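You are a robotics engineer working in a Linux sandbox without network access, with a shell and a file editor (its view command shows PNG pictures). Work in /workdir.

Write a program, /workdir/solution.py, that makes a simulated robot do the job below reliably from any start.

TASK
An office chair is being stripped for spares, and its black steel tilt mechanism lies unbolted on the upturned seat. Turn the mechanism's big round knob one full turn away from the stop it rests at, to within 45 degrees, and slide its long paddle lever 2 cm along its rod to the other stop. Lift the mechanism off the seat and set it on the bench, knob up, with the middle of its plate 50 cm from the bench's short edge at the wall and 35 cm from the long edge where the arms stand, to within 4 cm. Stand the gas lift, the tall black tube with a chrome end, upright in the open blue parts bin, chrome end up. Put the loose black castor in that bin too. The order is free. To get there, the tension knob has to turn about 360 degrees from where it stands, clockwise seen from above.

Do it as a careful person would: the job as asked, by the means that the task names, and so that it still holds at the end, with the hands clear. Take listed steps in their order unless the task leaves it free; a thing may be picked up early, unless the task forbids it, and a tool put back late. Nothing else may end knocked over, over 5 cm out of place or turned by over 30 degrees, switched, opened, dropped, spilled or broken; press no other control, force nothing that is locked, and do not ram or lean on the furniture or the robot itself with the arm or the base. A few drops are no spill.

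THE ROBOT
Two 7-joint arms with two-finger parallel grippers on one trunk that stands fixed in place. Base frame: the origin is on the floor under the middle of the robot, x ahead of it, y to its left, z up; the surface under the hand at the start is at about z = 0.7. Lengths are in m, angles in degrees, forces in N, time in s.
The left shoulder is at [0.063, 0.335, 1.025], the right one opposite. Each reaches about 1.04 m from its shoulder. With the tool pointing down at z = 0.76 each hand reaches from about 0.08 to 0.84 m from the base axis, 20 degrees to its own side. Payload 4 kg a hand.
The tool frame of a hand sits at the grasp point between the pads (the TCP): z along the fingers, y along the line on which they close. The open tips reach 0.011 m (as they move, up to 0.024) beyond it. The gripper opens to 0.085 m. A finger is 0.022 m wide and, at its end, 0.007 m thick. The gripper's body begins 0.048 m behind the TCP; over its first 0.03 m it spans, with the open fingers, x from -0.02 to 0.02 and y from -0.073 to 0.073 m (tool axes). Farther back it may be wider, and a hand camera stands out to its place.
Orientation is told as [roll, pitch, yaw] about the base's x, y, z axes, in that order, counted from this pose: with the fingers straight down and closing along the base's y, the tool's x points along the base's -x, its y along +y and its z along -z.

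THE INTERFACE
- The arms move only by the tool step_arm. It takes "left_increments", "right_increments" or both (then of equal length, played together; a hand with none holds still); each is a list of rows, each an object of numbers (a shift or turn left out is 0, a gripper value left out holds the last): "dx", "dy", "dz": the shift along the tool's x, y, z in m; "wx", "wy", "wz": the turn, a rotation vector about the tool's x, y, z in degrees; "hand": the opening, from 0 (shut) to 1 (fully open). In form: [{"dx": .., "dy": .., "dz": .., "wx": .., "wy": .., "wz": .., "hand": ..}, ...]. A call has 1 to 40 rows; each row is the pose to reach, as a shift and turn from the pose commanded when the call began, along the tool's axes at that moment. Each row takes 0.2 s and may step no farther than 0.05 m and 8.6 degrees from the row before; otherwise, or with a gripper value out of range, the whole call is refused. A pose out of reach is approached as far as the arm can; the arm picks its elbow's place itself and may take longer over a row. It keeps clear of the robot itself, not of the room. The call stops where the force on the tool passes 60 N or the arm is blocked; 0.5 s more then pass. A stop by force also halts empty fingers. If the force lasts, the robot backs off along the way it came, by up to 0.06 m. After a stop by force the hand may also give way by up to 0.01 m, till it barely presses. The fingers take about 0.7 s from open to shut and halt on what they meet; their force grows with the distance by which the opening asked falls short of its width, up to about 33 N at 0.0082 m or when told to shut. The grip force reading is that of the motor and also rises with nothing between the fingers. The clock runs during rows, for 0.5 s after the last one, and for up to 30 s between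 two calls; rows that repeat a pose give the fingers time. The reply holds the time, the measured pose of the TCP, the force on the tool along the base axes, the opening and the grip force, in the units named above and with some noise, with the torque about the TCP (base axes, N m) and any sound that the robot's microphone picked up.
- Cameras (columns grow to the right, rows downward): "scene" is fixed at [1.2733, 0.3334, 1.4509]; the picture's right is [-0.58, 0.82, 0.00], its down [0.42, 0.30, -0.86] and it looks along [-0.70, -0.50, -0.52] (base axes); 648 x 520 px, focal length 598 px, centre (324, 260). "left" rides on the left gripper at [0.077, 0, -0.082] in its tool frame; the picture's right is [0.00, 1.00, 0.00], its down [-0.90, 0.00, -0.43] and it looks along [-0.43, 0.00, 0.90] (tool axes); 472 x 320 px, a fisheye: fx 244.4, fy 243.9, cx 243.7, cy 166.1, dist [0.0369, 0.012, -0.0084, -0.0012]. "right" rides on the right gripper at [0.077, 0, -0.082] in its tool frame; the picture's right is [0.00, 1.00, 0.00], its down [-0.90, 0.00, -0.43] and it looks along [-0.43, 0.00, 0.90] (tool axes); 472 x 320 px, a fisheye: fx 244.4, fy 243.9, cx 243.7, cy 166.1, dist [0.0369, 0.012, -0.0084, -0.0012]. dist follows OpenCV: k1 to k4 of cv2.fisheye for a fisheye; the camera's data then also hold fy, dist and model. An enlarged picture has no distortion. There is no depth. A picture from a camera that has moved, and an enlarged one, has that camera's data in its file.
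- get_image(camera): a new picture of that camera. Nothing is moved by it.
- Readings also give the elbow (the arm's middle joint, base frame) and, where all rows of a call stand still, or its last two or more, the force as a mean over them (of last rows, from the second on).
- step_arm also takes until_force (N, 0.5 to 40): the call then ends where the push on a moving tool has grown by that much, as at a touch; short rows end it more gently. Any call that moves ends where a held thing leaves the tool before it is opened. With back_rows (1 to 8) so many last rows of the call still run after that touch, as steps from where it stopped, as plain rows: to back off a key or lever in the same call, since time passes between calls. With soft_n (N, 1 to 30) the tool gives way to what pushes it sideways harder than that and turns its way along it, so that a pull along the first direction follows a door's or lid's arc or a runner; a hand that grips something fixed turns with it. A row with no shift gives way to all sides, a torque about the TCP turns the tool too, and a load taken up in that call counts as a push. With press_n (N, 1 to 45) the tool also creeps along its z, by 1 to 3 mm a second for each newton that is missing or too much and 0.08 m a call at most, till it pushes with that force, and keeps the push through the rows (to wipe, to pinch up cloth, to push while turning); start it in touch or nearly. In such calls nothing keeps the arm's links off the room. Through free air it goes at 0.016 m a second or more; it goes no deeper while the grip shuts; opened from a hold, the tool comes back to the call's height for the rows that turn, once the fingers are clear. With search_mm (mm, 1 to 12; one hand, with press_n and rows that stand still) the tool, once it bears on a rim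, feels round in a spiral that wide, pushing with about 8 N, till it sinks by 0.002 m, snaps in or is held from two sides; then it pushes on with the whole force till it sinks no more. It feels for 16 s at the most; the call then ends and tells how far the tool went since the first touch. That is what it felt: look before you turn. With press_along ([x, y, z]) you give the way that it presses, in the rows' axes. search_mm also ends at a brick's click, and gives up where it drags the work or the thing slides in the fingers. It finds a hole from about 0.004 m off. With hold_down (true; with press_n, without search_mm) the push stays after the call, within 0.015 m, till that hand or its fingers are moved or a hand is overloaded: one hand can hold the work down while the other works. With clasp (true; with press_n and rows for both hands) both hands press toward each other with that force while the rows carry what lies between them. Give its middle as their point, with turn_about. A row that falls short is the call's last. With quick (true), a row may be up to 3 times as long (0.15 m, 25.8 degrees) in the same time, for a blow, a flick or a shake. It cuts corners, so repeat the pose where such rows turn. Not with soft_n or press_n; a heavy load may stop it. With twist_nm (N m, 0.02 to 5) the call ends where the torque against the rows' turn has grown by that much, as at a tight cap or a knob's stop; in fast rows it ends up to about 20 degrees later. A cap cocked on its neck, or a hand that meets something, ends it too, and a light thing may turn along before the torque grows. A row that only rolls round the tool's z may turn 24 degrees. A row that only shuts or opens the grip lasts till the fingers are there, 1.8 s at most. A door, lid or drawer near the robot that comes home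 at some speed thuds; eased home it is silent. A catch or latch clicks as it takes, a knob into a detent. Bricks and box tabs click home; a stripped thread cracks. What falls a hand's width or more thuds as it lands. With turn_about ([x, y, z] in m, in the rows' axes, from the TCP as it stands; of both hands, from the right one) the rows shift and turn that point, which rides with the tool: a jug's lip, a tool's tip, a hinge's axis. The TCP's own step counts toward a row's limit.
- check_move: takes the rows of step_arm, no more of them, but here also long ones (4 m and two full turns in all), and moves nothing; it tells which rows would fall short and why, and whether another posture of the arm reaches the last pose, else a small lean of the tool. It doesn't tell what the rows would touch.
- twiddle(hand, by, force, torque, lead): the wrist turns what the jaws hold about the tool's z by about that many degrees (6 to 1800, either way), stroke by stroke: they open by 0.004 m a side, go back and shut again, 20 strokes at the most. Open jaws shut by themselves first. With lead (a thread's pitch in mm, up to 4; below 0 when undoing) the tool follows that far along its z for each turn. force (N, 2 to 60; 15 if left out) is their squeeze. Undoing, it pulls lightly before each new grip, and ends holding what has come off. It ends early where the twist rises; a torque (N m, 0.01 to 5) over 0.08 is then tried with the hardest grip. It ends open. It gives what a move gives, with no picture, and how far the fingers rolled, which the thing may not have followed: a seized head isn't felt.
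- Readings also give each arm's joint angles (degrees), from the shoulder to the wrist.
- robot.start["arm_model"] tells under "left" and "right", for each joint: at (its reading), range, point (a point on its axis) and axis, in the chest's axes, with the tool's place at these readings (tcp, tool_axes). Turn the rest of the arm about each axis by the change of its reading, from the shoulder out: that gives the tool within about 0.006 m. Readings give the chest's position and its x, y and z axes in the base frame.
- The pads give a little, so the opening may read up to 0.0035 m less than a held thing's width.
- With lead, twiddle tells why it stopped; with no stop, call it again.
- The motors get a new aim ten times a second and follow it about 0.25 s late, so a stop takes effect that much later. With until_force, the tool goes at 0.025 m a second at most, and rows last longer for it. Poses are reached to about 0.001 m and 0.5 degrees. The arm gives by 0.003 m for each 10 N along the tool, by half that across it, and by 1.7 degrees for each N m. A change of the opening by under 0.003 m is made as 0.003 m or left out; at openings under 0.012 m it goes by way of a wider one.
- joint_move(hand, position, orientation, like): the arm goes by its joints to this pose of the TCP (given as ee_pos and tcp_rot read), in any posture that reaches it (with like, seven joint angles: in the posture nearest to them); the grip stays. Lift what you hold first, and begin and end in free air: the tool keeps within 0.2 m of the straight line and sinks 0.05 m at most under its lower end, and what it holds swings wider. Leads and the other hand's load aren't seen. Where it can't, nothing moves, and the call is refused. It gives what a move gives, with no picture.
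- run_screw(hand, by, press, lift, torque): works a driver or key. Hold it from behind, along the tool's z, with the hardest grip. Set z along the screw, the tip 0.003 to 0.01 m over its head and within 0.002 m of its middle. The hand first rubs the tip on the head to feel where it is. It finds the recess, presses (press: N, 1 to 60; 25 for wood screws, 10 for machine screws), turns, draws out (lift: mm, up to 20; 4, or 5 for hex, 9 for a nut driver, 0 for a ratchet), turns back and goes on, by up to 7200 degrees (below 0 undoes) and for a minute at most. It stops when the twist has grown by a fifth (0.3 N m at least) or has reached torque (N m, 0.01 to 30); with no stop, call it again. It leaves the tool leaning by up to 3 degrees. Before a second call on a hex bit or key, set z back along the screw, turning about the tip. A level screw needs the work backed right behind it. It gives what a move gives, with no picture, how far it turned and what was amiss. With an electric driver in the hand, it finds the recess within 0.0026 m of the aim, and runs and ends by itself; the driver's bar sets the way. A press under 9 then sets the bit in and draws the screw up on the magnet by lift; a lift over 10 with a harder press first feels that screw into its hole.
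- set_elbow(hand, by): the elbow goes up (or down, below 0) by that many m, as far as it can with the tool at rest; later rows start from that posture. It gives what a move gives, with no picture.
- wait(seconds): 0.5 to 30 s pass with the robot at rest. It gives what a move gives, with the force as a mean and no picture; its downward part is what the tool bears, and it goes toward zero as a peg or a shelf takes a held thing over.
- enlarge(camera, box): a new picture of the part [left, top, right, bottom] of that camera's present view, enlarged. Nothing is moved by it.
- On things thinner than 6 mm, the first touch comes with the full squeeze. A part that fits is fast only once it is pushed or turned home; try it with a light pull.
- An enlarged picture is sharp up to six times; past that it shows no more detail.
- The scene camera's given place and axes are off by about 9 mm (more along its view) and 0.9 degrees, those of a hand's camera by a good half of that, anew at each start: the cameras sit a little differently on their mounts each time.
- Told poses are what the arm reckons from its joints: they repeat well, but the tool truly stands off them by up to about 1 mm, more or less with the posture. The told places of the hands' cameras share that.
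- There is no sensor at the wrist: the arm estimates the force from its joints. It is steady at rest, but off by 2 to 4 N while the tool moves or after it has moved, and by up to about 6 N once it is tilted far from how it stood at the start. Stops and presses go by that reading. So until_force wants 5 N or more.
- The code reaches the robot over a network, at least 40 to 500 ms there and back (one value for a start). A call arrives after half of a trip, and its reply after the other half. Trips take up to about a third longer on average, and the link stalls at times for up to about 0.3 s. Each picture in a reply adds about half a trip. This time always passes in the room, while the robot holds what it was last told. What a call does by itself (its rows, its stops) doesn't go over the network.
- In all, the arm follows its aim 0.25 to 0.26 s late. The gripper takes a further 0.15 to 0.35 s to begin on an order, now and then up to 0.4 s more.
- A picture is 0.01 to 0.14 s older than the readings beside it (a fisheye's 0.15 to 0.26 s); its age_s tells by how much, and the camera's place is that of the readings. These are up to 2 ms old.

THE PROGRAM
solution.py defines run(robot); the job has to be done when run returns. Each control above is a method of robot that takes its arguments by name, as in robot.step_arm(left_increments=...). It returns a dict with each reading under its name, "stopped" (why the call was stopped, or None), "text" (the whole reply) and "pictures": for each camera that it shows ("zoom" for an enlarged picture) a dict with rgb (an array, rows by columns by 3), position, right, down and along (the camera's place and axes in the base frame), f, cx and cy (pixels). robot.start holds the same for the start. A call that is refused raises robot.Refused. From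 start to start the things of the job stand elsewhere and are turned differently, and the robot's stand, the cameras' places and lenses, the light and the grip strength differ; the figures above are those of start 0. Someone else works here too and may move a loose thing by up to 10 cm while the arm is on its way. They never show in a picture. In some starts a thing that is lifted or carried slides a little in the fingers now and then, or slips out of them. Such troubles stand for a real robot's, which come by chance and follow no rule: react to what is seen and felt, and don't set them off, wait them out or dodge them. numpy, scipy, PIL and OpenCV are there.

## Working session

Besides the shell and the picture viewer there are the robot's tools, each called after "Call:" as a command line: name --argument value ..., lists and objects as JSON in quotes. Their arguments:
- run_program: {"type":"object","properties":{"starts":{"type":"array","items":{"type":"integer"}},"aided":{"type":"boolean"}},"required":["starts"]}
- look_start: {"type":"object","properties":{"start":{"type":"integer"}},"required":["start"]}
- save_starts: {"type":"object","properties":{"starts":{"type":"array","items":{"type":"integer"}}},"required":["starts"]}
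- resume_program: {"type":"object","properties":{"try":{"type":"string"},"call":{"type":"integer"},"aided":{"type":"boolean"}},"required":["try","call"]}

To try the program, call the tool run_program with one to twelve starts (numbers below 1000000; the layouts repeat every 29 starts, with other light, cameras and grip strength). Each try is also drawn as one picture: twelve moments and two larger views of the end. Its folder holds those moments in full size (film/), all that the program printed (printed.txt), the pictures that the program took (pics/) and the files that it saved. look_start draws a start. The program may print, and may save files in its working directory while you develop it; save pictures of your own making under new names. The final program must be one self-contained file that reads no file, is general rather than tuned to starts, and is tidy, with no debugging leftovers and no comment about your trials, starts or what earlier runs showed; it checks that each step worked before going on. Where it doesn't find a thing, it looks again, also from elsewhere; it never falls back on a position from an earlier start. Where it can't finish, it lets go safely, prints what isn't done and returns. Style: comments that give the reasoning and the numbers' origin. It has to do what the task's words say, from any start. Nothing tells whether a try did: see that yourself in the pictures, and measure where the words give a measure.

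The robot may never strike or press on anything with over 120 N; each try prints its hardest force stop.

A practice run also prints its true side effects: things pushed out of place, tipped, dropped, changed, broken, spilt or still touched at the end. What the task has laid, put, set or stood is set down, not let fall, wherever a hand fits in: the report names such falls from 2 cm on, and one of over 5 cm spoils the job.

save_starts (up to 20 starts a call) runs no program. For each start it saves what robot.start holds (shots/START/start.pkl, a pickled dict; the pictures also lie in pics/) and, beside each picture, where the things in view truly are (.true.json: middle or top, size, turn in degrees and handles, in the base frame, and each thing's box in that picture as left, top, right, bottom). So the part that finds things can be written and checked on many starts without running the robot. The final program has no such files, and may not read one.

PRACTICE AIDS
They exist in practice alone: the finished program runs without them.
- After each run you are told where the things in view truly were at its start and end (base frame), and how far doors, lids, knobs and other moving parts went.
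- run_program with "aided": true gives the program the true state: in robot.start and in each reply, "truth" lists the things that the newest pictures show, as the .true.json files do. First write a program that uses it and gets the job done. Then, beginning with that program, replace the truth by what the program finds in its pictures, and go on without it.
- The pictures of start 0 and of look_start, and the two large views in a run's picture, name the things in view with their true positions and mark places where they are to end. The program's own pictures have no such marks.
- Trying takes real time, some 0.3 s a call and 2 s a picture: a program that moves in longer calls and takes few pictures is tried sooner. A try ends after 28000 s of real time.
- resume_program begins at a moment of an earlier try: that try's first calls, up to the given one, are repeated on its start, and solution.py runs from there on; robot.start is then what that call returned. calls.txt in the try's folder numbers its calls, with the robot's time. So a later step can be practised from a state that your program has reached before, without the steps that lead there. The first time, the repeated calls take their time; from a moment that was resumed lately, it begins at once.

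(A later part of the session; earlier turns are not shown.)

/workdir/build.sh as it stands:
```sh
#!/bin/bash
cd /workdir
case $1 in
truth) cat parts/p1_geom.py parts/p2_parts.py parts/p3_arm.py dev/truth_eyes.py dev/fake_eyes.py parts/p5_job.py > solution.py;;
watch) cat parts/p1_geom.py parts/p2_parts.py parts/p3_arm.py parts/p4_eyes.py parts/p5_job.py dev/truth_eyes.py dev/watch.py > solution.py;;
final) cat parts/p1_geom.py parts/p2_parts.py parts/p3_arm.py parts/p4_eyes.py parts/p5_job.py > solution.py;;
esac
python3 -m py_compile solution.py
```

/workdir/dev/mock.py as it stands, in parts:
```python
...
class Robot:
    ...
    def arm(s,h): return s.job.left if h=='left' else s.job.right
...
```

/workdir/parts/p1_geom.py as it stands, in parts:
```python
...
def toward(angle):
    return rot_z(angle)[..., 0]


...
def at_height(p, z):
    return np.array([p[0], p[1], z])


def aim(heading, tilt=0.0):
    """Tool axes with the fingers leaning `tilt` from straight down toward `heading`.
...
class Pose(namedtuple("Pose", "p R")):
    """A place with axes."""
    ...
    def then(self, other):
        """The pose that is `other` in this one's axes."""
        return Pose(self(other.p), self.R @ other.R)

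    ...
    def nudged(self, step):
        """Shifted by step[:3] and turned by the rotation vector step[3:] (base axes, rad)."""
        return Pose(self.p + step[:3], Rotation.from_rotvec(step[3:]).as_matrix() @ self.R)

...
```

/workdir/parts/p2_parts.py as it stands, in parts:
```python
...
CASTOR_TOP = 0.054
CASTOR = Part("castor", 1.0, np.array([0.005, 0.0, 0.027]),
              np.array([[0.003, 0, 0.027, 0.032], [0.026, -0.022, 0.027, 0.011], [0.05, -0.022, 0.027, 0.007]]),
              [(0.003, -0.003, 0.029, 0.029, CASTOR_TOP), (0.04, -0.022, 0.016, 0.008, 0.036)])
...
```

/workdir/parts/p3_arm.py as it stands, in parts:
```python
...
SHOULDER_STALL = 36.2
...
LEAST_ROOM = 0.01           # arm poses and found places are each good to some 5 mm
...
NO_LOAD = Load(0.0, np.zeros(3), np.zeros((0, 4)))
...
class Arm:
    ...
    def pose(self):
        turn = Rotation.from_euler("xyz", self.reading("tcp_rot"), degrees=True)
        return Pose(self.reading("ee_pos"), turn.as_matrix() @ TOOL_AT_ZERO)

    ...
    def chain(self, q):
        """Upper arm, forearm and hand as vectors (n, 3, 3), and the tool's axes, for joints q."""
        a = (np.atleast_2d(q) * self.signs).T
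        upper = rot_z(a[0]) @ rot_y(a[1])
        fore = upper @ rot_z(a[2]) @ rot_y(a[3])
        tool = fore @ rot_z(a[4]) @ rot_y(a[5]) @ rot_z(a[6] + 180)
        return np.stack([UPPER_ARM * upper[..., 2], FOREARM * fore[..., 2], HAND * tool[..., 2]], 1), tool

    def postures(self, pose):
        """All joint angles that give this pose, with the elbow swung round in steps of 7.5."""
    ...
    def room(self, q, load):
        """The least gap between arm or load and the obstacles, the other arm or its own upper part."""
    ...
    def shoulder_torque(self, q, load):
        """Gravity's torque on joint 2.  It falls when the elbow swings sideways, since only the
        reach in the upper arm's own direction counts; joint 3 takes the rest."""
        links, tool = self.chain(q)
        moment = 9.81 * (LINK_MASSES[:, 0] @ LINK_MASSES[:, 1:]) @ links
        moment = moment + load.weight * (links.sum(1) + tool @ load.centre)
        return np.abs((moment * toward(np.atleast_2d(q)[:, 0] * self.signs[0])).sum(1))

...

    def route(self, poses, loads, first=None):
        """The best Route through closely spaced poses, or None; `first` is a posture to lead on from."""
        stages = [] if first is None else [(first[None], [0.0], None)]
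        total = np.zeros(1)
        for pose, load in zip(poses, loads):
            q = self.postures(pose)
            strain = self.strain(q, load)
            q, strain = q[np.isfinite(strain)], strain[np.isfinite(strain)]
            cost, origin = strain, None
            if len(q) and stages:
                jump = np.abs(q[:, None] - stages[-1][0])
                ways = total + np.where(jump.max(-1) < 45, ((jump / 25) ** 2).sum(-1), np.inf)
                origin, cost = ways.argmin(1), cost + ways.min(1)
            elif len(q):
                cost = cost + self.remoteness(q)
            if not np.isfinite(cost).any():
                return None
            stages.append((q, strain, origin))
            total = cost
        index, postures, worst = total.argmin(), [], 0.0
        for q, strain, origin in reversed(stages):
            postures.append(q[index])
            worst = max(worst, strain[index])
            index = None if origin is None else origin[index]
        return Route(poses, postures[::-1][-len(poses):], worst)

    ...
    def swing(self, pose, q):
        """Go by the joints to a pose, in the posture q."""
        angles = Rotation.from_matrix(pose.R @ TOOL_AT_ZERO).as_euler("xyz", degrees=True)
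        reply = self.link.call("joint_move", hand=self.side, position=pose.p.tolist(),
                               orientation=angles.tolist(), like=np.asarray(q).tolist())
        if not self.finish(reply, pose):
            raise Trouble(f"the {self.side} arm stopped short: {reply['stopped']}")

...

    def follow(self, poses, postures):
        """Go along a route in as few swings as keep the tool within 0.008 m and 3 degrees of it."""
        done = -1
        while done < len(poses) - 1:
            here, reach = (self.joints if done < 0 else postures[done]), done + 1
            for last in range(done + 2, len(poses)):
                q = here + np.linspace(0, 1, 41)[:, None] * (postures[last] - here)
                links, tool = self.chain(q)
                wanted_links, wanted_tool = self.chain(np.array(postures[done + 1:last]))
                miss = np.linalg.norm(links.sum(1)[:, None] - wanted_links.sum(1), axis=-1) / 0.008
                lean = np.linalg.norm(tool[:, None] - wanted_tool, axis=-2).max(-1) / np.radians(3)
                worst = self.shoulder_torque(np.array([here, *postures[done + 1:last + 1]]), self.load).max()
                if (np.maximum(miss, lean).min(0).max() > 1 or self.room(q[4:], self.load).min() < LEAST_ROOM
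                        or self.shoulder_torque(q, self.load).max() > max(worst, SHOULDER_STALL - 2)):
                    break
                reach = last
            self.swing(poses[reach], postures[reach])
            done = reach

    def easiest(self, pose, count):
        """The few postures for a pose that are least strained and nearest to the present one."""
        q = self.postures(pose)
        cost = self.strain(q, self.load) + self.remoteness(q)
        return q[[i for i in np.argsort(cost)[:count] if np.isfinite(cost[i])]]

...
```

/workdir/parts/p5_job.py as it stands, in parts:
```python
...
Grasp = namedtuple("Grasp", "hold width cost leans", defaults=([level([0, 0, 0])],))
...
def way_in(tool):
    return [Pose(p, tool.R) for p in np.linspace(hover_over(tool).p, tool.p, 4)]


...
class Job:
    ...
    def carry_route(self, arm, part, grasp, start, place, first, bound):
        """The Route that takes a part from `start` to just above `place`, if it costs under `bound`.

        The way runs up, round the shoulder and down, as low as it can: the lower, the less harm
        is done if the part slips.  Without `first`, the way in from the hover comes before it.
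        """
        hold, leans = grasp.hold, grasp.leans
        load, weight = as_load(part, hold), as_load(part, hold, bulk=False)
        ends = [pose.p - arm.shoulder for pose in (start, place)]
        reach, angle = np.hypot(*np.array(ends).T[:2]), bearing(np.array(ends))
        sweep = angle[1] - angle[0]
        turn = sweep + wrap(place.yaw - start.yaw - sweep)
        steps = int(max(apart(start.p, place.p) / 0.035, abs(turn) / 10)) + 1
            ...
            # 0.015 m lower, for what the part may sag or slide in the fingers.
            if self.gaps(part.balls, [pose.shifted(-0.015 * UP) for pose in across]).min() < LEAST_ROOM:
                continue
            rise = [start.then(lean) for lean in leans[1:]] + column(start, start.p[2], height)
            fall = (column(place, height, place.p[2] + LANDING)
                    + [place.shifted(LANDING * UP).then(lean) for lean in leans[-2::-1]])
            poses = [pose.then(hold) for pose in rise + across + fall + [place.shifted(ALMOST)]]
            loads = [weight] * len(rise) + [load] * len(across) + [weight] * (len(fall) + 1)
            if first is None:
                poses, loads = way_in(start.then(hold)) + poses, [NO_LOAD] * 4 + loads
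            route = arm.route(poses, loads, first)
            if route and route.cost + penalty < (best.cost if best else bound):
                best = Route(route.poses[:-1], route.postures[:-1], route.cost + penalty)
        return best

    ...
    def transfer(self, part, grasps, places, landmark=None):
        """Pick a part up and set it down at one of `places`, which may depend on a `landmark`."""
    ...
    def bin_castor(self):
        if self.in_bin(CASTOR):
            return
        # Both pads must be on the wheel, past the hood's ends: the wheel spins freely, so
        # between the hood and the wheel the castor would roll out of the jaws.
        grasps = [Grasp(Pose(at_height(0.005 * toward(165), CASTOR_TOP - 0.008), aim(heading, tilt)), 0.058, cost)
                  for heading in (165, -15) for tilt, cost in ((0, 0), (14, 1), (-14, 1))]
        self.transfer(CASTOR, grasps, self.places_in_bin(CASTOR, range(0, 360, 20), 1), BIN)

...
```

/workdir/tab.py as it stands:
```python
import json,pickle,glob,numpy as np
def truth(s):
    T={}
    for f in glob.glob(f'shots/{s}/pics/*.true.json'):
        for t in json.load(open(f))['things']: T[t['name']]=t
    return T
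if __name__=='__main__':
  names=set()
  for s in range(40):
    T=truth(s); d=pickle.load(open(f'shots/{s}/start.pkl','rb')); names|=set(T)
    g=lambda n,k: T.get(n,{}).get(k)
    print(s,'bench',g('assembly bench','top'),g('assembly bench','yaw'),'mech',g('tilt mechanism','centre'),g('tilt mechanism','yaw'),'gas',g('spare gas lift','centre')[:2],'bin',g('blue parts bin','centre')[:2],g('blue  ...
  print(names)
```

```bash
cd /workdir
python3 - <<'E'
p='parts/p5_job.py'; s=open(p).read()
old=s[s.index("        # Both pads must be on the wheel"):s.index("        self.transfer(CASTOR")]
new='''        # The wheel spins freely, so the castor rolls out of jaws that meet its hood aslant.  They
        # take the wheel alone, past the hood's two ends, or else wheel and hood along the stem.
        grasps = [Grasp(Pose(at_height(0.004 * toward(line + 90), CASTOR_TOP - 0.008), aim(line + side, tilt)),
                        0.061, cost + abs(tilt) / 14)
                  for line, cost in ((77, 0), (0, 3)) for side in (90, -90) for tilt in (0, 14, -14)]
'''
s=s.replace(old,new)
old=s[s.index("            if first is None:\n                poses, loads = way_in"):s.index("            route = arm.route(poses, loads, first)")]
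new='''            if first is None:
                poses, loads = way_in(start.then(hold)) + poses, [weight] * 4 + loads
            else:
                poses, loads = [start.then(hold)] * 2 + poses, [NO_LOAD] * 2 + loads
'''
s=s.replace(old,new)
s=s.replace("is done if the part slips.  Without `first`, the way in from the hover comes before it.","is done if the part slips.  Without the posture `first`, the way in from the hover comes\n        before it; with it, two stages on the spot, in which the elbow can swing to take the load.")
open(p,'w').write(s)

p='parts/p3_arm.py'; s=open(p).read()
s=s.replace('''                jump = np.abs(q[:, None] - stages[-1][0])
''','''                jump = self.jumps(stages[-1][0], q[:, None])
''')
s=s.replace('''    def route(self, poses''','''    def jumps(self, first, last):
        """The joints' changes; with the wrist nearly straight, joints 5 and 7 undo each other."""
        jump = (last - first) * self.signs
        bend = np.radians(np.maximum(np.abs(first[..., 5]), np.abs(last[..., 5])))
        jump[..., 6] += jump[..., 4] * np.cos(bend)
        jump[..., 4] *= np.sqrt(np.maximum(np.sin(bend), 0.2))
        return np.abs(jump)

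    def route(self, poses''')
old=s[s.index("    def follow(self"):s.index("    def easiest(")]
new='''    def stray(self, first, last, postures):
        """How far a swing keeps from the tool poses of some postures, in units of what is allowed."""
        links, tool = self.chain(np.linspace(first, last, 41))
        wanted_links, wanted_tool = self.chain(np.array(postures))
        miss = np.linalg.norm(links.sum(1)[:, None] - wanted_links.sum(1), axis=-1) / 0.006
        lean = np.linalg.norm(tool[:, None] - wanted_tool, axis=-2).max(-1) / np.radians(3)
        return np.maximum(miss, lean).min(0).max()

    def hop(self, pose, q):
        """Swing to a pose close by, in so many pieces that the tool keeps to the straight line."""
        start, here = self.target, self.joints
        tips = self.chain(np.linspace(here, q, 3))[0].sum(1)
        pieces = int(np.ceil(np.sqrt(np.linalg.norm(tips[1] - (tips[0] + tips[2]) / 2) / 0.004)))
        step = np.r_[pose.p - start.p, Rotation.from_matrix(pose.R @ start.R.T).as_rotvec()]
        for share in np.arange(1, pieces) / pieces:
            self.swing(start.nudged(share * step), here + share * (q - here))
        self.swing(pose, q)

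    def follow(self, poses, postures):
        """Go along a route in as few swings as keep the tool within 0.006 m and 3 degrees of it."""
        done = -1
        while done < len(poses) - 1:
            here, reach = (self.joints if done < 0 else postures[done]), done + 1
            for last in range(done + 2, len(poses)):
                q = np.linspace(here, postures[last], 21)
                worst = self.shoulder_torque(np.array(postures[done + 1:last + 1]), self.load).max()
                if (self.stray(here, postures[last], postures[done + 1:last]) > 1
                        or self.room(q, self.load._replace(balls=NO_LOAD.balls)).min() < LEAST_ROOM
                        or self.shoulder_torque(q[2:], self.load).max() > max(worst, SHOULDER_STALL - 2)):
                    break
                reach = last
            (self.hop if reach == done + 1 else self.swing)(poses[reach], postures[reach])
            done = reach

'''
s=s.replace(old,new)
open(p,'w').write(s)
E
./build.sh truth; (timeout 500 python3 dev/mock.py 2 4 19 13 > /tmp/a.txt 2>&1 &  timeout 500 python3 dev/mock.py 18 15 24 0 > /tmp/b.txt 2>&1; wait); cat /tmp/a.txt /tmp/b.txt | grep -v "tilt 0 to.*cpu 0.[0-2]$"; rm -f log.txt
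```

```text
START 2
    castor left head -13 tilt 14 to [ 0.419 -0.145] 52 cost 11.5 | zmax 0.906 torque 25.4 room 0.023 t 9 cpu 3.4
    tilt mechanism right head -14 tilt 80 to [0.648 0.35 ] 60 cost 19.7 | zmax 0.940 torque 36.9 room 0.038 t 31 cpu 12.0
    gas lift right head -40 tilt 55 to [ 0.485 -0.18 ] -8 cost 9.3 | zmax 1.170 torque 19.8 room 0.087 t 8 cpu 6.0
   sim t 182
START 4
    castor right head -13 tilt 14 to [ 0.387 -0.251] -108 cost 11.2 | zmax 0.906 torque 25.0 room 0.023 t 14 cpu 4.0
    tilt mechanism right head -9 tilt 80 to [0.648 0.3  ] 50 cost 8.6 | zmax 0.940 torque 35.1 room 0.023 t 15 cpu 24.9
    gas lift right head -60 tilt 55 to [ 0.459 -0.273] -8 cost 9.3 | zmax 1.170 torque 18.8 room 0.079 t 8 cpu 5.5
   sim t 174
START 19
    castor right head -13 tilt 14 to [ 0.473 -0.24 ] 168 cost 11.2 | zmax 0.906 torque 25.1 room 0.023 t 10 cpu 3.6
    tilt mechanism right head -14 tilt 74 to [0.648 0.3  ] 50 cost 12.2 | zmax 0.940 torque 35.3 room 0.025 t 15 cpu 19.5
    gas lift right head -60 tilt 55 to [ 0.477 -0.165] 8 cost 9.3 | zmax 1.170 torque 18.6 room 0.089 t 10 cpu 5.6
   sim t 168
START 13
    castor left head -90 tilt 14 to [ 0.342 -0.006] -171 cost 12.6 | zmax 0.906 torque 17.4 room 0.016 t 9 cpu 5.2
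    tilt mechanism right head -14 tilt 74 to [0.638 0.32 ] 50 cost 11.2 | zmax 0.940 torque 34.1 room 0.022 t 14    tilt mechanism left head 36 tilt 0 to [0.598 0.4  ] 60 cost 2.5 | zmax 0.884 torque 32.5 room 0.055 t 12 cpu 35.4
    gas lift right head 80 tilt 55 to [0.407 0.031] 9 cost 9.2 | zmax 1.170 torque 19.3 room 0.098 t 10 cpu 5.9
   sim t 196
START 18
    castor left head -13 tilt 14 to [ 0.286 -0.009] 152 cost 11.2 | zmax 0.906 torque 15.9 room 0.023 t 14 cpu 3.5
    tilt mechanism left head -14 tilt 80 to [0.548 0.4  ] -10 cost 11.0 | zmax 0.940 torque 35.2 room 0.039 t 31 cpu 23.1
    tilt mechanism left head -168 tilt 25 to [0.548 0.4  ] -10 cost 5.1  cpu 0.0
    gas lift right head 120 tilt 55 to [0.309 0.062] -8 cost 8.9 | zmax 1.145 torque 18.6 room 0.066 t 10 cpu 6.7
   sim t 174
START 15
    castor left head -13 tilt 14 to [ 0.37  -0.034] 99 cost 11.3 | zmax 0.906 torque 19.4 room 0.023 t 16 cpu 4.0
    tilt mechanism right head -14 tilt 55 to [0.508 0.27 ] 90 cost 4.9 | zmax 0.942 torque 34.0 room 0.036 t 34    tilt mechanism left head -104 tilt 0 to [0.548 0.35 ] 90 cost 2.4 | zmax 0.884 torque 29.1 room 0.055 t 12 cpu 17.7
    gas lift right head 100 tilt 55 to [ 0.441 -0.009] -1 cost 9.3 | zmax 1.170 torque 21.0 room 0.069 t 10 cpu 4.8
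   sim t 216
START 24
    castor left head -90 tilt 14 to [ 0.436 -0.022] -179 cost 13.0 | zmax 0.906 torque 20.7 room 0.015 t 7 cpu 5.3
    tilt mechanism right head -14 tilt 65 to [0.598 0.35 ] 90 cost 23.1 | zmax 0.941 torque 34.2 room 0.024 t 17    tilt mechanism left head 46 tilt 30 to [0.598 0.35 ] 90 cost 3.3 | zmax 0.884 torque 32.4 room 0.054 t 15 cpu 47.1
    gas lift right head 60 tilt 55 to [ 0.487 -0.015] 1 cost 9.2 | zmax 1.170 torque 18.8 room 0.077 t 12 cpu 6.4
   sim t 198
START 0
    castor left head -13 tilt 14 to [ 0.362 -0.168] 86 cost 11.4 | zmax 0.906 torque 23.6 room 0.023 t 9 cpu 4.3
    tilt mechanism right head -14 tilt 80 to [0.598 0.3  ] 70 cost 4.9 | zmax 0.940 torque 34.4 room 0.034 t 17 cpu 14.9
    gas lift right head 60 tilt 55 to [ 0.437 -0.16 ] 6 cost 9.3 | zmax 1.170 torque 16.9 room 0.061 t 11 cpu 4.6
   sim t 171
```

Call:
run_program --starts '[19,4,18,24,2,3,5,6]' --aided true

```text
start 19: the program ran to its end; ended at 302 s after 122 calls; force stops 0; side effects: none; picture: runs/012_start19/film.png
truly, at the start (base frame, m): tension knob middle [0.924, -0.172, 0.823], turned to 0.0 degrees (shut 0.0, open 720.0); tilt lock lever middle [0.726, -0.262, 0.776], slid to 0.0 (shut 0.0, open 0.02); tilt mechanism middle [0.924, -0.227, 0.792], turned -90.0 degrees; assembly bench top [0.688, 0.15, 0.7], turned -90.0 degrees; spare gas lift middle [0.517, -0.402, 0.872], turned 4.0 degrees; blue parts bin middle [0.462, -0.224, 0.762], turned -2.0 degrees; spare castor middle [0.456, 0.103, 0.727], turned -90.0 degrees; valve button of the spare gas lift middle [0.517, -0.402, 1.049], slid to -0.0 (shut 0.0, open 0.003); spare castor wheel middle [0.488, 0.1, 0.727], turned to 0.0 degrees (shut 0.0, open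 360.0)
truly, at the end (base frame, m): tension knob middle [0.602, 0.334, 0.764], turned to 364.4 degrees (shut 0.0, open 720.0); tilt lock lever middle [0.527, 0.11, 0.721], slid to 0.02 (shut 0.0, open 0.02); tilt mechanism middle [0.643, 0.298, 0.733], turned -41.0 degrees; assembly bench top [0.688, 0.15, 0.7], turned -90.0 degrees; spare gas lift middle [0.474, -0.162, 0.876], turned 11.0 degrees; blue parts bin middle [0.462, -0.224, 0.762], turned -2.0 degrees; spare castor middle [0.446, -0.233, 0.731], turned -98.0 degrees; valve button of the spare gas lift middle [0.474, -0.162, 1.052], slid to -0.0 (shut 0.0, open 0.003)
truly, parts that move: tension knob turns from 0 (shut) to 720 (open) degrees: 0 at the start, 0 to 364.4 on the way, 364.4 at the end; tilt lock lever slides from 0 (shut) to 20 (open) mm: 0 at the start, 0 to 20 on the way, 20 at the end; valve button of the spare gas lift slides from 0 (shut) to 3 (open) mm: -0 at the start, -0 to -0 on the way, -0 at the end; spare castor wheel turns from 0 (shut) to 360 (open) degrees: 0 at the start, -2.8 to 0.6 on the way, -2.8 at the end
STEP bin_castor
STEP move_mechanism
STEP slide_lever
STEP turn_knob
STEP bin_gas_lift

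start 4: the program ran to its end; ended at 287 s after 121 calls; force stops 0; side effects: none; picture: runs/012_start4/film.png
truly, at the start (base frame, m): tension knob middle [0.924, -0.172, 0.823], turned to 0.0 degrees (shut 0.0, open 720.0); tilt lock lever middle [0.726, -0.262, 0.776], slid to 0.0 (shut 0.0, open 0.02); tilt mechanism middle [0.924, -0.227, 0.792], turned -90.0 degrees; assembly bench top [0.688, 0.15, 0.7], turned -90.0 degrees; spare gas lift middle [0.505, -0.453, 0.872], turned -38.0 degrees; blue parts bin middle [0.4, -0.265, 0.762], turned -98.0 degrees; spare castor middle [0.456, 0.103, 0.727], turned -90.0 degrees; valve button of the spare gas lift middle [0.505, -0.453, 1.049], slid to -0.0 (shut 0.0, open 0.003)
truly, at the end (base frame, m): tension knob middle [0.605, 0.336, 0.764], turned to 358.1 degrees (shut 0.0, open 720.0); tilt lock lever middle [0.532, 0.11, 0.721], slid to 0.02 (shut 0.0, open 0.02); tilt mechanism middle [0.647, 0.3, 0.733], turned -40.0 degrees; assembly bench top [0.688, 0.15, 0.7], turned -90.0 degrees; spare gas lift middle [0.458, -0.274, 0.876], turned -45.0 degrees; blue parts bin middle [0.4, -0.265, 0.762], turned -98.0 degrees; spare castor middle [0.374, -0.28, 0.731], turned -19.0 degrees; valve button of the spare gas lift middle [0.458, -0.274, 1.052], slid to -0.0 (shut 0.0, open 0.003)
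truly, parts that move: tension knob turns from 0 (shut) to 720 (open) degrees: 0 at the start, 0 to 358.1 on the way, 358.1 at the end; tilt lock lever slides from 0 (shut) to 20 (open) mm: 0 at the start, 0 to 20 on the way, 20 at the end; valve button of the spare gas lift slides from 0 (shut) to 3 (open) mm: -0 at the start, -0 to -0 on the way, -0 at the end; spare castor wheel turns from 0 (shut) to 360 (open) degrees: 0 at the start, -0.1 to 0.5 on the way, 0.5 at the end
STEP bin_castor
STEP move_mechanism
STEP slide_lever
STEP turn_knob
STEP bin_gas_lift

start 18: the program ran to its end; ended at 281 s after 130 calls; force stops 0; side effects: none; picture: runs/012_start18/film.png
truly, at the start (base frame, m): tension knob middle [0.824, -0.071, 0.823], turned to 0.0 degrees (shut 0.0, open 720.0); tilt lock lever middle [0.626, -0.162, 0.776], slid to 0.0 (shut 0.0, open 0.02); tilt mechanism middle [0.824, -0.127, 0.792], turned -90.0 degrees; assembly bench top [0.588, 0.25, 0.7], turned -90.0 degrees; spare gas lift middle [0.237, -0.181, 0.872], turned 158.0 degrees; blue parts bin middle [0.279, 0.009, 0.762], turned -18.0 degrees; spare castor middle [0.356, 0.203, 0.727], turned -90.0 degrees; valve button of the spare gas lift middle [0.237, -0.181, 1.049], slid to -0.0 (shut 0.0, open 0.003); armrest screw middle [0.647, -0.167, 0.75], turned -62.0 degrees
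truly, at the end (base frame, m): tension knob middle [0.555, 0.451, 0.764], turned to 364.9 degrees (shut 0.0, open 720.0); tilt lock lever middle [0.324, 0.399, 0.721], slid to 0.02 (shut 0.0, open 0.02); tilt mechanism middle [0.546, 0.396, 0.733], turned -100.0 degrees; assembly bench top [0.588, 0.25, 0.7], turned -90.0 degrees; spare gas lift middle [0.31, 0.063, 0.876], turned 151.0 degrees; blue parts bin middle [0.279, 0.009, 0.762], turned -18.0 degrees; spare castor middle [0.259, 0.008, 0.731], turned -118.0 degrees; valve button of the spare gas lift middle [0.31, 0.063, 1.052], slid to -0.0 (shut 0.0, open 0.003)
truly, parts that move: tension knob turns from 0 (shut) to 720 (open) degrees: 0 at the start, 0 to 364.9 on the way, 364.9 at the end; tilt lock lever slides from 0 (shut) to 20 (open) mm: 0 at the start, 0 to 20 on the way, 20 at the end; valve button of the spare gas lift slides from 0 (shut) to 3 (open) mm: -0 at the start, -0 to -0 on the way, -0 at the end; spare castor wheel turns from 0 (shut) to 360 (open) degrees: 0 at the start, 0 to 0.1 on the way, 0.1 at the end
STEP bin_castor
STEP move_mechanism
STEP slide_lever
STEP turn_knob
STEP bin_gas_lift

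start 24: the program ran to its end; ended at 346 s after 147 calls; force stops 0; side effects: spare gas lift was let fall 4 cm into its place; picture: runs/012_start24/film.png
truly, at the start (base frame, m): tension knob middle [0.874, -0.121, 0.823], turned to 0.0 degrees (shut 0.0, open 720.0); tilt lock lever middle [0.676, -0.212, 0.776], slid to 0.0 (shut 0.0, open 0.02); tilt mechanism middle [0.874, -0.177, 0.792], turned -90.0 degrees; assembly bench top [0.638, 0.2, 0.7], turned -90.0 degrees; spare gas lift middle [0.378, -0.407, 0.872], turned 15.0 degrees; blue parts bin middle [0.426, -0.006, 0.762], turned 70.0 degrees; spare castor middle [0.406, 0.153, 0.727], turned -90.0 degrees; valve button of the spare gas lift middle [0.378, -0.407, 1.049], slid to -0.0 (shut 0.0, open 0.003); spare castor wheel middle [0.437, 0.15, 0.727], turned to 0.0 degrees (shut 0.0, open 360.0)
truly, at the end (base frame, m): tension knob middle [0.548, 0.349, 0.764], turned to 360.4 degrees (shut 0.0, open 720.0); tilt lock lever middle [0.64, 0.131, 0.721], slid to 0.02 (shut 0.0, open 0.02); tilt mechanism middle [0.603, 0.35, 0.733], turned 0.0 degrees; assembly bench top [0.638, 0.2, 0.7], turned -90.0 degrees; spare gas lift middle [0.491, -0.008, 0.876], turned 15.0 degrees; blue parts bin middle [0.426, -0.006, 0.762], turned 70.0 degrees; spare castor middle [0.406, -0.02, 0.731], turned -89.0 degrees; valve button of the spare gas lift middle [0.491, -0.008, 1.052], slid to -0.0 (shut 0.0, open 0.003)
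truly, parts that move: tension knob turns from 0 (shut) to 720 (open) degrees: 0 at the start, 0 to 360.5 on the way, 360.4 at the end; tilt lock lever slides from 0 (shut) to 20 (open) mm: 0 at the start, 0 to 20 on the way, 20 at the end; valve button of the spare gas lift slides from 0 (shut) to 3 (open) mm: -0 at the start, -0 to -0 on the way, -0 at the end; spare castor wheel turns from 0 (shut) to 360 (open) degrees: 0 at the start, -0.7 to 0 on the way, -0.7 at the end
STEP bin_castor
STEP move_mechanism
STEP slide_lever
STEP turn_knob
STEP bin_gas_lift
bin_gas_lift: the right arm stopped short: None
STEP bin_gas_lift

start 2: the program ran to its end; ended at 323 s after 136 calls; force stops 0; side effects: none; picture: runs/012_start2/film.png
truly, at the start (base frame, m): tension knob middle [0.924, -0.122, 0.823], turned to 0.0 degrees (shut 0.0, open 720.0); tilt lock lever middle [0.726, -0.212, 0.776], slid to 0.0 (shut 0.0, open 0.02); tilt mechanism middle [0.924, -0.177, 0.792], turned -90.0 degrees; assembly bench top [0.688, 0.2, 0.7], turned -90.0 degrees; spare gas lift middle [0.574, -0.327, 0.872], turned -57.0 degrees; blue parts bin middle [0.438, -0.141, 0.762], turned -118.0 degrees; spare castor middle [0.456, 0.153, 0.727], turned -90.0 degrees; valve button of the spare gas lift middle [0.574, -0.327, 1.049], slid to -0.0 (shut 0.0, open 0.003)
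truly, at the end (base frame, m): tension knob middle [0.602, 0.374, 0.764], turned to 355.3 degrees (shut 0.0, open 720.0); tilt lock lever middle [0.558, 0.141, 0.721], slid to 0.02 (shut 0.0, open 0.02); tilt mechanism middle [0.648, 0.344, 0.733], turned -33.0 degrees; assembly bench top [0.688, 0.2, 0.7], turned -90.0 degrees; spare gas lift middle [0.499, -0.191, 0.876], turned -64.0 degrees; blue parts bin middle [0.454, -0.151, 0.762], turned -117.0 degrees; spare castor middle [0.456, -0.131, 0.731], turned 144.0 degrees; valve button of the spare gas lift middle [0.5, -0.191, 1.052], slid to -0.0 (shut 0.0, open 0.003)
truly, parts that move: tension knob turns from 0 (shut) to 720 (open) degrees: 0 at the start, 0 to 355.3 on the way, 355.3 at the end; tilt lock lever slides from 0 (shut) to 20 (open) mm: 0 at the start, 0 to 20 on the way, 20 at the end; valve button of the spare gas lift slides from 0 (shut) to 3 (open) mm: -0 at the start, -0 to -0 on the way, -0 at the end; spare castor wheel turns from 0 (shut) to 360 (open) degrees: 0 at the start, -1.1 to 0.1 on the way, -1.1 at the end
STEP bin_castor
STEP move_mechanism
move_mechanism: the right arm stopped short: stopped in row 18 (right hand): the arm was blocked (forearm on something outside); the commanded pose is now the measured one
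STEP move_mechanism
STEP slide_lever
STEP turn_knob
STEP bin_gas_lift

start 3: the program ran to its end; ended at 286 s after 123 calls; force stops 0; side effects: none; picture: runs/012_start3/film.png
truly, at the start (base frame, m): tension knob middle [0.874, -0.172, 0.823], turned to 0.0 degrees (shut 0.0, open 720.0); tilt lock lever middle [0.676, -0.262, 0.776], slid to 0.0 (shut 0.0, open 0.02); tilt mechanism middle [0.874, -0.227, 0.792], turned -90.0 degrees; assembly bench top [0.638, 0.15, 0.7], turned -90.0 degrees; spare gas lift middle [0.523, -0.448, 0.872], turned -172.0 degrees; blue parts bin middle [0.429, -0.129, 0.762], turned -113.0 degrees; spare castor middle [0.406, 0.103, 0.727], turned -90.0 degrees; valve button of the spare gas lift middle [0.523, -0.448, 1.049], slid to -0.0 (shut 0.0, open 0.003)
truly, at the end (base frame, m): tension knob middle [0.548, 0.316, 0.764], turned to 359.3 degrees (shut 0.0, open 720.0); tilt lock lever middle [0.542, 0.079, 0.721], slid to 0.02 (shut 0.0, open 0.02); tilt mechanism middle [0.598, 0.294, 0.733], turned -24.0 degrees; assembly bench top [0.638, 0.15, 0.7], turned -90.0 degrees; spare gas lift middle [0.482, -0.166, 0.876], turned -174.0 degrees; blue parts bin middle [0.429, -0.129, 0.762], turned -113.0 degrees; spare castor middle [0.4, -0.137, 0.731], turned -33.0 degrees; valve button of the spare gas lift middle [0.482, -0.166, 1.052], slid to -0.0 (shut 0.0, open 0.003)
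truly, parts that move: tension knob turns from 0 (shut) to 720 (open) degrees: 0 at the start, 0 to 359.3 on the way, 359.3 at the end; tilt lock lever slides from 0 (shut) to 20 (open) mm: 0 at the start, 0 to 20 on the way, 20 at the end; valve button of the spare gas lift slides from 0 (shut) to 3 (open) mm: -0 at the start, -0 to -0 on the way, -0 at the end; spare castor wheel turns from 0 (shut) to 360 (open) degrees: 0 at the start, -0.3 to 0.4 on the way, 0.4 at the end
STEP bin_castor
STEP move_mechanism
STEP slide_lever
STEP turn_knob
STEP bin_gas_lift

start 5: the program ran to its end; ended at 334 s after 144 calls; force stops 0; side effects: none; picture: runs/012_start5/film.png
truly, at the start (base frame, m): tension knob middle [0.874, -0.122, 0.823], turned to 0.0 degrees (shut 0.0, open 720.0); tilt lock lever middle [0.676, -0.212, 0.776], slid to 0.0 (shut 0.0, open 0.02); tilt mechanism middle [0.874, -0.177, 0.792], turned -90.0 degrees; assembly bench top [0.638, 0.2, 0.7], turned -90.0 degrees; spare gas lift middle [0.515, -0.281, 0.872], turned 127.0 degrees; blue parts bin middle [0.443, -0.122, 0.762], turned -96.0 degrees; spare castor middle [0.406, 0.153, 0.727], turned -90.0 degrees; valve button of the spare gas lift middle [0.515, -0.281, 1.049], slid to -0.0 (shut 0.0, open 0.003); spare castor wheel middle [0.438, 0.15, 0.727], turned to 0.0 degrees (shut 0.0, open 360.0)
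truly, at the end (base frame, m): tension knob middle [0.578, 0.4, 0.764], turned to 371.2 degrees (shut 0.0, open 720.0); tilt lock lever middle [0.422, 0.222, 0.721], slid to 0.02 (shut 0.0, open 0.02); tilt mechanism middle [0.603, 0.351, 0.733], turned -64.0 degrees; assembly bench top [0.638, 0.2, 0.7], turned -90.0 degrees; spare gas lift middle [0.504, -0.14, 0.876], turned 122.0 degrees; blue parts bin middle [0.443, -0.122, 0.762], turned -96.0 degrees; spare castor middle [0.437, -0.102, 0.731], turned 166.0 degrees; valve button of the spare gas lift middle [0.504, -0.14, 1.052], slid to -0.0 (shut 0.0, open 0.003)
truly, parts that move: tension knob turns from 0 (shut) to 720 (open) degrees: 0 at the start, 0 to 371.2 on the way, 371.2 at the end; tilt lock lever slides from 0 (shut) to 20 (open) mm: 0 at the start, 0 to 20 on the way, 20 at the end; valve button of the spare gas lift slides from 0 (shut) to 3 (open) mm: -0 at the start, -0 to -0 on the way, -0 at the end; spare castor wheel turns from 0 (shut) to 360 (open) degrees: 0 at the start, -1.1 to 0 on the way, -1.1 at the end
STEP bin_castor
STEP move_mechanism
STEP slide_lever
STEP turn_knob
STEP bin_gas_lift

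start 6: the program ran to its end; ended at 283 s after 126 calls; force stops 0; side effects: none; picture: runs/012_start6/film.png
truly, at the start (base frame, m): tension knob middle [0.824, -0.172, 0.823], turned to 0.0 degrees (shut 0.0, open 720.0); tilt lock lever middle [0.626, -0.262, 0.776], slid to 0.0 (shut 0.0, open 0.02); tilt mechanism middle [0.824, -0.227, 0.792], turned -90.0 degrees; assembly bench top [0.588, 0.15, 0.7], turned -90.0 degrees; spare gas lift middle [0.324, -0.343, 0.872], turned -95.0 degrees; blue parts bin middle [0.38, -0.084, 0.762], turned 180.0 degrees; spare castor middle [0.356, 0.103, 0.727], turned -90.0 degrees; valve button of the spare gas lift middle [0.324, -0.343, 1.049], slid to -0.0 (shut 0.0, open 0.003)
truly, at the end (base frame, m): tension knob middle [0.494, 0.309, 0.764], turned to 362.5 degrees (shut 0.0, open 720.0); tilt lock lever middle [0.54, 0.077, 0.721], slid to 0.02 (shut 0.0, open 0.02); tilt mechanism middle [0.548, 0.298, 0.733], turned -11.0 degrees; assembly bench top [0.588, 0.15, 0.7], turned -90.0 degrees; spare gas lift middle [0.391, -0.023, 0.876], turned -84.0 degrees; blue parts bin middle [0.38, -0.084, 0.762], turned 180.0 degrees; spare castor middle [0.377, -0.114, 0.731], turned 0.0 degrees; valve button of the spare gas lift middle [0.391, -0.023, 1.052], slid to -0.0 (shut 0.0, open 0.003)
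truly, parts that move: tension knob turns from 0 (shut) to 720 (open) degrees: 0 at the start, 0 to 362.5 on the way, 362.5 at the end; tilt lock lever slides from 0 (shut) to 20 (open) mm: 0 at the start, 0 to 20 on the way, 20 at the end; valve button of the spare gas lift slides from 0 (shut) to 3 (open) mm: -0 at the start, -0 to -0 on the way, -0 at the end; spare castor wheel turns from 0 (shut) to 360 (open) degrees: 0 at the start, 0 to 0.5 on the way, 0.2 at the end
STEP bin_castor
STEP move_mechanism
STEP slide_lever
STEP turn_knob
STEP bin_gas_lift
```

```bash
cd /workdir; sed -n '/STEP bin_gas/,$p' runs/012_start24/log.txt | cut -c1-220 | head -32; echo; sed -n '/STEP move_mech/,/STEP slide/p' runs/012_start2/log.txt | cut -c1-200 | head -60 | tail -42; echo; sed -n '/STEP move_mech/,/STEP slide/p' runs/012_start19/log.txt | grep -A1 -E " joint r| step_ r" | grep truth | cut -c1-100
```

```text
STEP bin_gas_lift
  118  288.9 joint l [0.3603, 0.2804, 1.2203] [0, 0, 0] F [0.3, 1.2, -2.2] T [-0.04, 0.04, 0.2] w 0.0851 0.1 q [-59, 19, -100, 73, -160, -109, -34] 
  119  290.0 wait l [0.3603, 0.2805, 1.2202] [0, 0, 0] F [0.4, 1.2, -2.1] T [-0.03, 0.04, 0.16] w 0.0851 0.0 q [-59, 19, -100, 73, -160, -109, -34] 
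  122  301.2 joint r [0.4497, -0.8636, 1.3392] [38, 78, 158] F [2.8, -1.2, -3.5] T [-0.47, -0.28, -0.04] w 0.0851 0.0 q [-7, 8, 49, 94, 82, 4, -81] 
  123  305.5 joint r [0.2715, -0.7335, 0.936] [12, 2, -131] F [2.7, -1.4, 1.6] T [0.13, 0.39, -0.06] w 0.0851 0.1 q [-40, 22, 36, 106, 152, -49, -40] 
  124  308.4 joint r [0.3572, -0.443, 1.0647] [0, 55, -120] F [-0.5, -0.3, -1.4] T [0.27, -0.2, -0.12] w 0.0851 0.1 q [-62, 17, 2, 110, 136, -92, -42] 
  125  309.5 wait r [0.3572, -0.443, 1.0647] [0, 55, -120] F [-0.5, -0.2, -1.1] T [0.2, -0.18, -0.07] w 0.0851 0.1 q [-62, 17, 2, 110, 136, -92, -42] 
  127  310.6 step_ r [0.3572, -0.443, 1.0647] [0, 55, -120] F [-0.5, -0.2, -1.2] T [0.2, -0.19, -0.07] w 0.0851 0.0 q [-62, 17, 2, 110, 136, -92, -42] 
  128  314.8 step_ r [0.3779, -0.4069, 0.9847] [0, 55, -120] F [2.2, 2.2, -0.4] T [-0.12, 0.02, 0.09] w 0.0851 0.0 q [-57, 23, 0, 120, 132, -77, -34] 
  129  316.4 step_ r [0.3779, -0.4069, 0.9847] [0, 55, -120] F [1.8, 2.2, -0.3] T [-0.12, 0.01, 0.11] w 0.026 43.8 q [-57, 23, 0, 120, 132, -77, -34] 
  130  319.0 joint r [0.378, -0.408, 1.0774] [0, 55, -120] F [1.4, 1.0, -7.7] T [-0.1, 0.16, 0.02] w 0.026 43.9 q [-57, 13, 1, 112, 133, -89, -46] 
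        truth {'gas': (0.379, -0.408, 0.965, 15.0, 0)}
  131  320.5 joint r [0.3782, -0.4069, 1.1695] [0, 55, -120] F [2.2, 1.2, -8.1] T [-0.27, 0.15, 0.2] w 0.026 43.9 q [-56, 7, 2, 100, 132, -101, -59] 
        truth {'gas': (0.379, -0.407, 1.057, 15.0, 0)}
  132  322.7 joint r [0.48, -0.2445, 1.1688] [0, 55, -120] F [0.2, 0.9, -8.1] T [-0.15, -0.08, 0.05] w 0.026 43.7 q [-25, 4, 0, 105, 123, -76, -78] 
        truth {'gas': (0.48, -0.245, 1.056, 16.0, 0)}
  133  325.0 joint r [0.4938, -0.0555, 1.1691] [0, 55, -119] F [0.3, 0.3, -8.3] T [-0.14, 0.0, -0.01] w 0.026 43.7 q [6, 2, -4, 106, 122, -48, -97] 
        truth {'gas': (0.495, -0.054, 1.057, 16.0, 1)}
  134  326.2 joint r [0.4867, -0.0146, 1.1694] [0, 55, -119] F [0.2, 0.8, -9.5] T [-0.09, 0.03, -0.05] w 0.026 43.4 q [10, 3, -7, 106, 123, -41, -103] 
        truth {'gas': (0.488, -0.013, 1.057, 16.0, 1)}
  135  329.2 joint r [0.487, -0.0145, 1.0744] [0, 55, -120] F [1.5, 1.3, -10.3] T [0.0, 0.04, 0.08] w 0.026 44.0 q [15, 9, -2, 118, 100, -34, -74] 
        truth {'gas': (0.487, -0.014, 0.962, 16.0, 0)}
  136  331.2 joint r [0.491, -0.0117, 1.0376] [0, 57, -119] F [2.2, 4.3, 33.5] T [0.07, 0.39, -0.18] w 0.0263 43.6 q [14, 14, -3, 122, 84, -35, -54] 
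        truth {'gas': (0.49, -0.01, 0.93, 16.0, 1)}
bin_gas_lift: the right arm stopped short: None
  137  332.4 step_ r [0.4914, -0.0112, 1.0307] [1, 57, -119] F [0.1, 1.2, -8.7] T [-0.13, 0.05, 0.02] w 0.0263 43.9 q [14, 15, -4, 123, 82, -34, -52] stopped in row 3 (right hand): the force on the tool changed by as muc
        truth {'gas': (0.492, -0.01, 0.931, 15.0, 0)}
  138  334.4 step_ r [0.4919, -0.0116, 1.0312] [1, 57, -119] F [1.0, 1.4, 1.6] T [-0.24, 0.16, 0.07] w 0.0428 0.0 q [14, 15, -4, 123, 82, -34, -52] 
        truth {'gas': (0.491, -0.008, 0.876, 15.0, 0)}
  139  336.0 step_ r [0.4702, -0.0492, 1.1108] [1, 57, -119] F [0.7, 0.9, 0.9] T [-0.16, 0.05, -0.01] w 0.0428 0.2 q [10, 3, -1, 119, 106, -41, -78] 
  140  337.4 step_ r [0.4702, -0.0491, 1.1103] [1, 57, -119] F [0.7, 0.9, 0.9] T [-0.16, 0.05, -0.02] w 0.0851 0.1 q [10, 3, -1, 119, 106, -41, -77] 
STEP bin_gas_lift

   47  125.9 step_ r [0.9202, -0.121, 0.8234] [0, 80, 165] F [0.6, -1.5, 1.5] T [-0.08, 0.36, 0.13] w 0.0852 0.0 q [52, 98, 79, 58, 26, 8, -119] 
   48  127.9 step_ r [0.9198, -0.1196, 0.8233] [-1, 80, 165] F [-2.1, 0.7, 0.6] T [-0.35, 0.18, 0.15] w 0.0568 38.8 q [52, 98, 79, 58, 26, 8, -119] 
   49  132.1 joint r [0.9198, -0.1196, 0.8234] [-1, 80, 165] F [-0.9, 2.2, 0.6] T [-0.34, 0.19, 0.1] w 0.0568 38.5 q [53, 100, 83, 59, 5, 7, -101] 
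   50  134.3 joint r [0.9178, -0.1275, 0.8412] [-31, 78, 136] F [1.4, 4.7, -7.2] T [-0.47, 0.23, -0.2] w 0.0564 38.3 q [53, 98, 83, 63, -23, 2, -78] 
        truth {'mech': (0.923, -0.182, 0.804, -91.0, 6)}
   51  136.6 joint r [0.917, -0.1362, 0.8537] [-46, 75, 120] F [-1.8, -0.8, -9.8] T [-0.1, 0.11, -0.1] w 0.0564 38.4 q [53, 97, 82, 65, -24, 0, -79] 
        truth {'mech': (0.922, -0.187, 0.813, -91.0, 10)}
   52  140.0 joint r [0.9152, -0.1424, 0.8644] [-55, 72, 112] F [-0.7, -0.6, -11.5] T [0.17, 0.18, 0.02] w 0.0564 38.7 q [54, 96, 83, 68, 16, -4, -123] 
        truth {'mech': (0.92, -0.19, 0.821, -90.0, 14)}
   53  143.1 joint r [0.912, -0.1542, 0.8848] [-64, 68, 104] F [0.4, 0.0, -14.5] T [0.43, 0.01, -0.24] w 0.0564 38.2 q [54, 98, 89, 72, 34, -10, -150] 
        truth {'mech': (0.918, -0.198, 0.837, -90.0, 20)}
   54  144.5 joint r [0.9118, -0.1534, 0.9397] [-64, 68, 104] F [-1.2, 1.3, -13.0] T [0.28, 0.17, -0.44] w 0.0564 38.8 q [54, 90, 86, 73, 35, -10, -142] 
        truth {'mech': (0.917, -0.197, 0.891, -90.0, 20)}
   55  145.9 joint r [0.8637, 0.0131, 0.9403] [-64, 68, 122] F [-0.9, -1.2, -13.9] T [0.41, 0.14, -0.07] w 0.0564 39.0 q [64, 92, 90, 77, 24, -22, -134] 
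        truth {'mech': (0.883, -0.027, 0.892, -72.0, 20)}
   56  148.6 joint r [0.6483, 0.3273, 0.9402] [-63, 67, 161] F [-5.2, -0.9, -13.9] T [0.34, 0.07, -0.47] w 0.0564 38.3 q [83, 95, 95, 79, 13, -43, -127] 
        truth {'mech': (0.687, 0.308, 0.892, -34.0, 20)}
   57  149.9 joint r [0.6218, 0.3506, 0.9404] [-64, 68, 164] F [-5.0, -1.4, -12.3] T [0.17, 0.16, -0.42] w 0.0564 38.1 q [85, 92, 90, 79, 11, -44, -119] 
        truth {'mech': (0.663, 0.334, 0.892, -30.0, 20)}
   58  151.0 joint r [0.623, 0.3472, 0.8934] [-61, 68, 167] F [-3.9, -1.5, -13.0] T [0.04, 0.17, -0.24] w 0.0564 38.6 q [84, 95, 87, 78, 6, -44, -114] 
        truth {'mech': (0.664, 0.33, 0.845, -30.0, 19)}
   59  151.9 joint r [0.6234, 0.349, 0.8878] [-63, 68, 165] F [-5.8, -2.0, -11.6] T [0.01, 0.32, -0.5] w 0.0564 38.7 q [84, 96, 86, 78, 4, -43, -113] 
        truth {'mech': (0.664, 0.332, 0.84, -30.0, 19)}
   60  153.1 joint r [0.6229, 0.3482, 0.87] [-63, 68, 165] F [-3.8, -1.1, -13.6] T [0.09, 0.16, -0.34] w 0.0564 38.8 q [84, 101, 92, 77, 2, -43, -119] 
        truth {'mech': (0.664, 0.331, 0.822, -30.0, 19)}
   61  154.1 joint r [0.6225, 0.3455, 0.8299] [-61, 68, 167] F [-0.4, -0.2, -13.6] T [0.12, 0.33, -0.03] w 0.0564 38.7 q [84, 105, 90, 76, -2, -42, -116] 
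        truth {'mech': (0.663, 0.328, 0.782, -30.0, 19)}
   62  155.4 joint r [0.6135, 0.3588, 0.8297] [-55, 72, 172] F [-4.1, -0.1, -10.1] T [-0.05, 0.39, -0.6] w 0.0564 38.7 q [85, 108, 96, 74, -2, -38, -118] 
        truth {'mech': (0.658, 0.339, 0.786, -30.0, 14)}
   63  157.3 joint r [0.6041, 0.3689, 0.8076] [-35, 78, -168] F [-4.0, -2.7, -11.9] T [0.15, 0.39, -0.25] w 0.0564 38.0 q [87, 110, 96, 72, -4, -32, -111] 
        truth {'mech': (0.652, 0.346, 0.77, -30.0, 7)}
   64  158.6 joint r [0.5982, 0.3741, 0.7849] [-1, 80, -135] F [-3.8, -1.0, -11.8] T [0.23, 0.44, -0.25] w 0.0564 38.2 q [88, 112, 95, 70, -6, -28, -104] 
        truth {'mech': (0.649, 0.348, 0.753, -30.0, 2)}
   65  162.2 step_ r [0.5981, 0.3755, 0.7645] [0, 80, -134] F [-4.0, -2.9, -4.6] T [0.12, 0.12, -0.19] w 0.0564 38.8 q [87, 115, 96, 67, -11, -26, -101] stopped in row 14 (right hand): the force on th
        truth {'mech': (0.649, 0.35, 0.733, -30.0, 0)}
   66  164.8 step_ r [0.5973, 0.3743, 0.7598] [-1, 80, -135] F [-2.8, -2.7, 1.8] T [-0.21, -0.01, -0.05] w 0.0728 0.1 q [87, 115, 96, 67, -11, -26, -101] 
   67  166.6 step_ r [0.5579, 0.3329, 0.8289] [-1, 80, -135] F [-3.8, -1.0, -0.1] T [-0.13, -0.25, -0.45] w 0.0728 0.1 q [95, 108, 91, 87, -2, -38, -103] 
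   68  167.9 step_ r [0.5575, 0.3331, 0.8288] [-1, 80, -135] F [-3.9, -0.9, -0.1] T [-0.13, -0.26, -0.46] w 0.0848 0.0 q [95, 108, 91, 87, -2, -38, -103] 
   69  172.8 joint r [0.6813, -0.1495, 1.1739] [-80, 30, 58] F [1.1, -1.3, 1.1] T [-0.03, 0.48, -0.09] w 0.0848 0.1 q [82, 66, 94, 84, 0, 36, -126] 
   70  177.4 joint r [0.36, -0.2809, 1.2195] [0, 0, 0] F [-1.2, -0.6, 0.8] T [0.14, -0.25, 0.12] w 0.0848 0.0 q [86, 20, 113, 76, -20, 111, -159] 
   71  178.6 wait r [0.36, -0.2809, 1.2194] [0, 0, 0] F [-1.2, -0.6, 0.8] T [0.13, -0.23, 0.12] w 0.0848 0.0 q [86, 20, 113, 76, -20, 111, -159] 
STEP slide_lever

        truth {'mech': (0.923, -0.228, 0.797, -90.0, 3)}
        truth {'mech': (0.923, -0.231, 0.806, -90.0, 7)}
        truth {'mech': (0.921, -0.238, 0.821, -89.0, 14), 'knob': (1.1,)}
        truth {'mech': (0.918, -0.245, 0.833, -88.0, 20)}
        truth {'mech': (0.919, -0.243, 0.891, -88.0, 20)}
        truth {'mech': (0.768, 0.158, 0.885, -53.0, 26), 'knob': (5.0,)}
        truth {'mech': (0.652, 0.291, 0.885, -38.0, 26)}
        truth {'mech': (0.653, 0.29, 0.791, -38.0, 26)}
        truth {'mech': (0.645, 0.301, 0.761, -39.0, 13)}
        truth {'mech': (0.643, 0.304, 0.745, -40.0, 6)}
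        truth {'mech': (0.645, 0.303, 0.733, -40.0, 0)}
```

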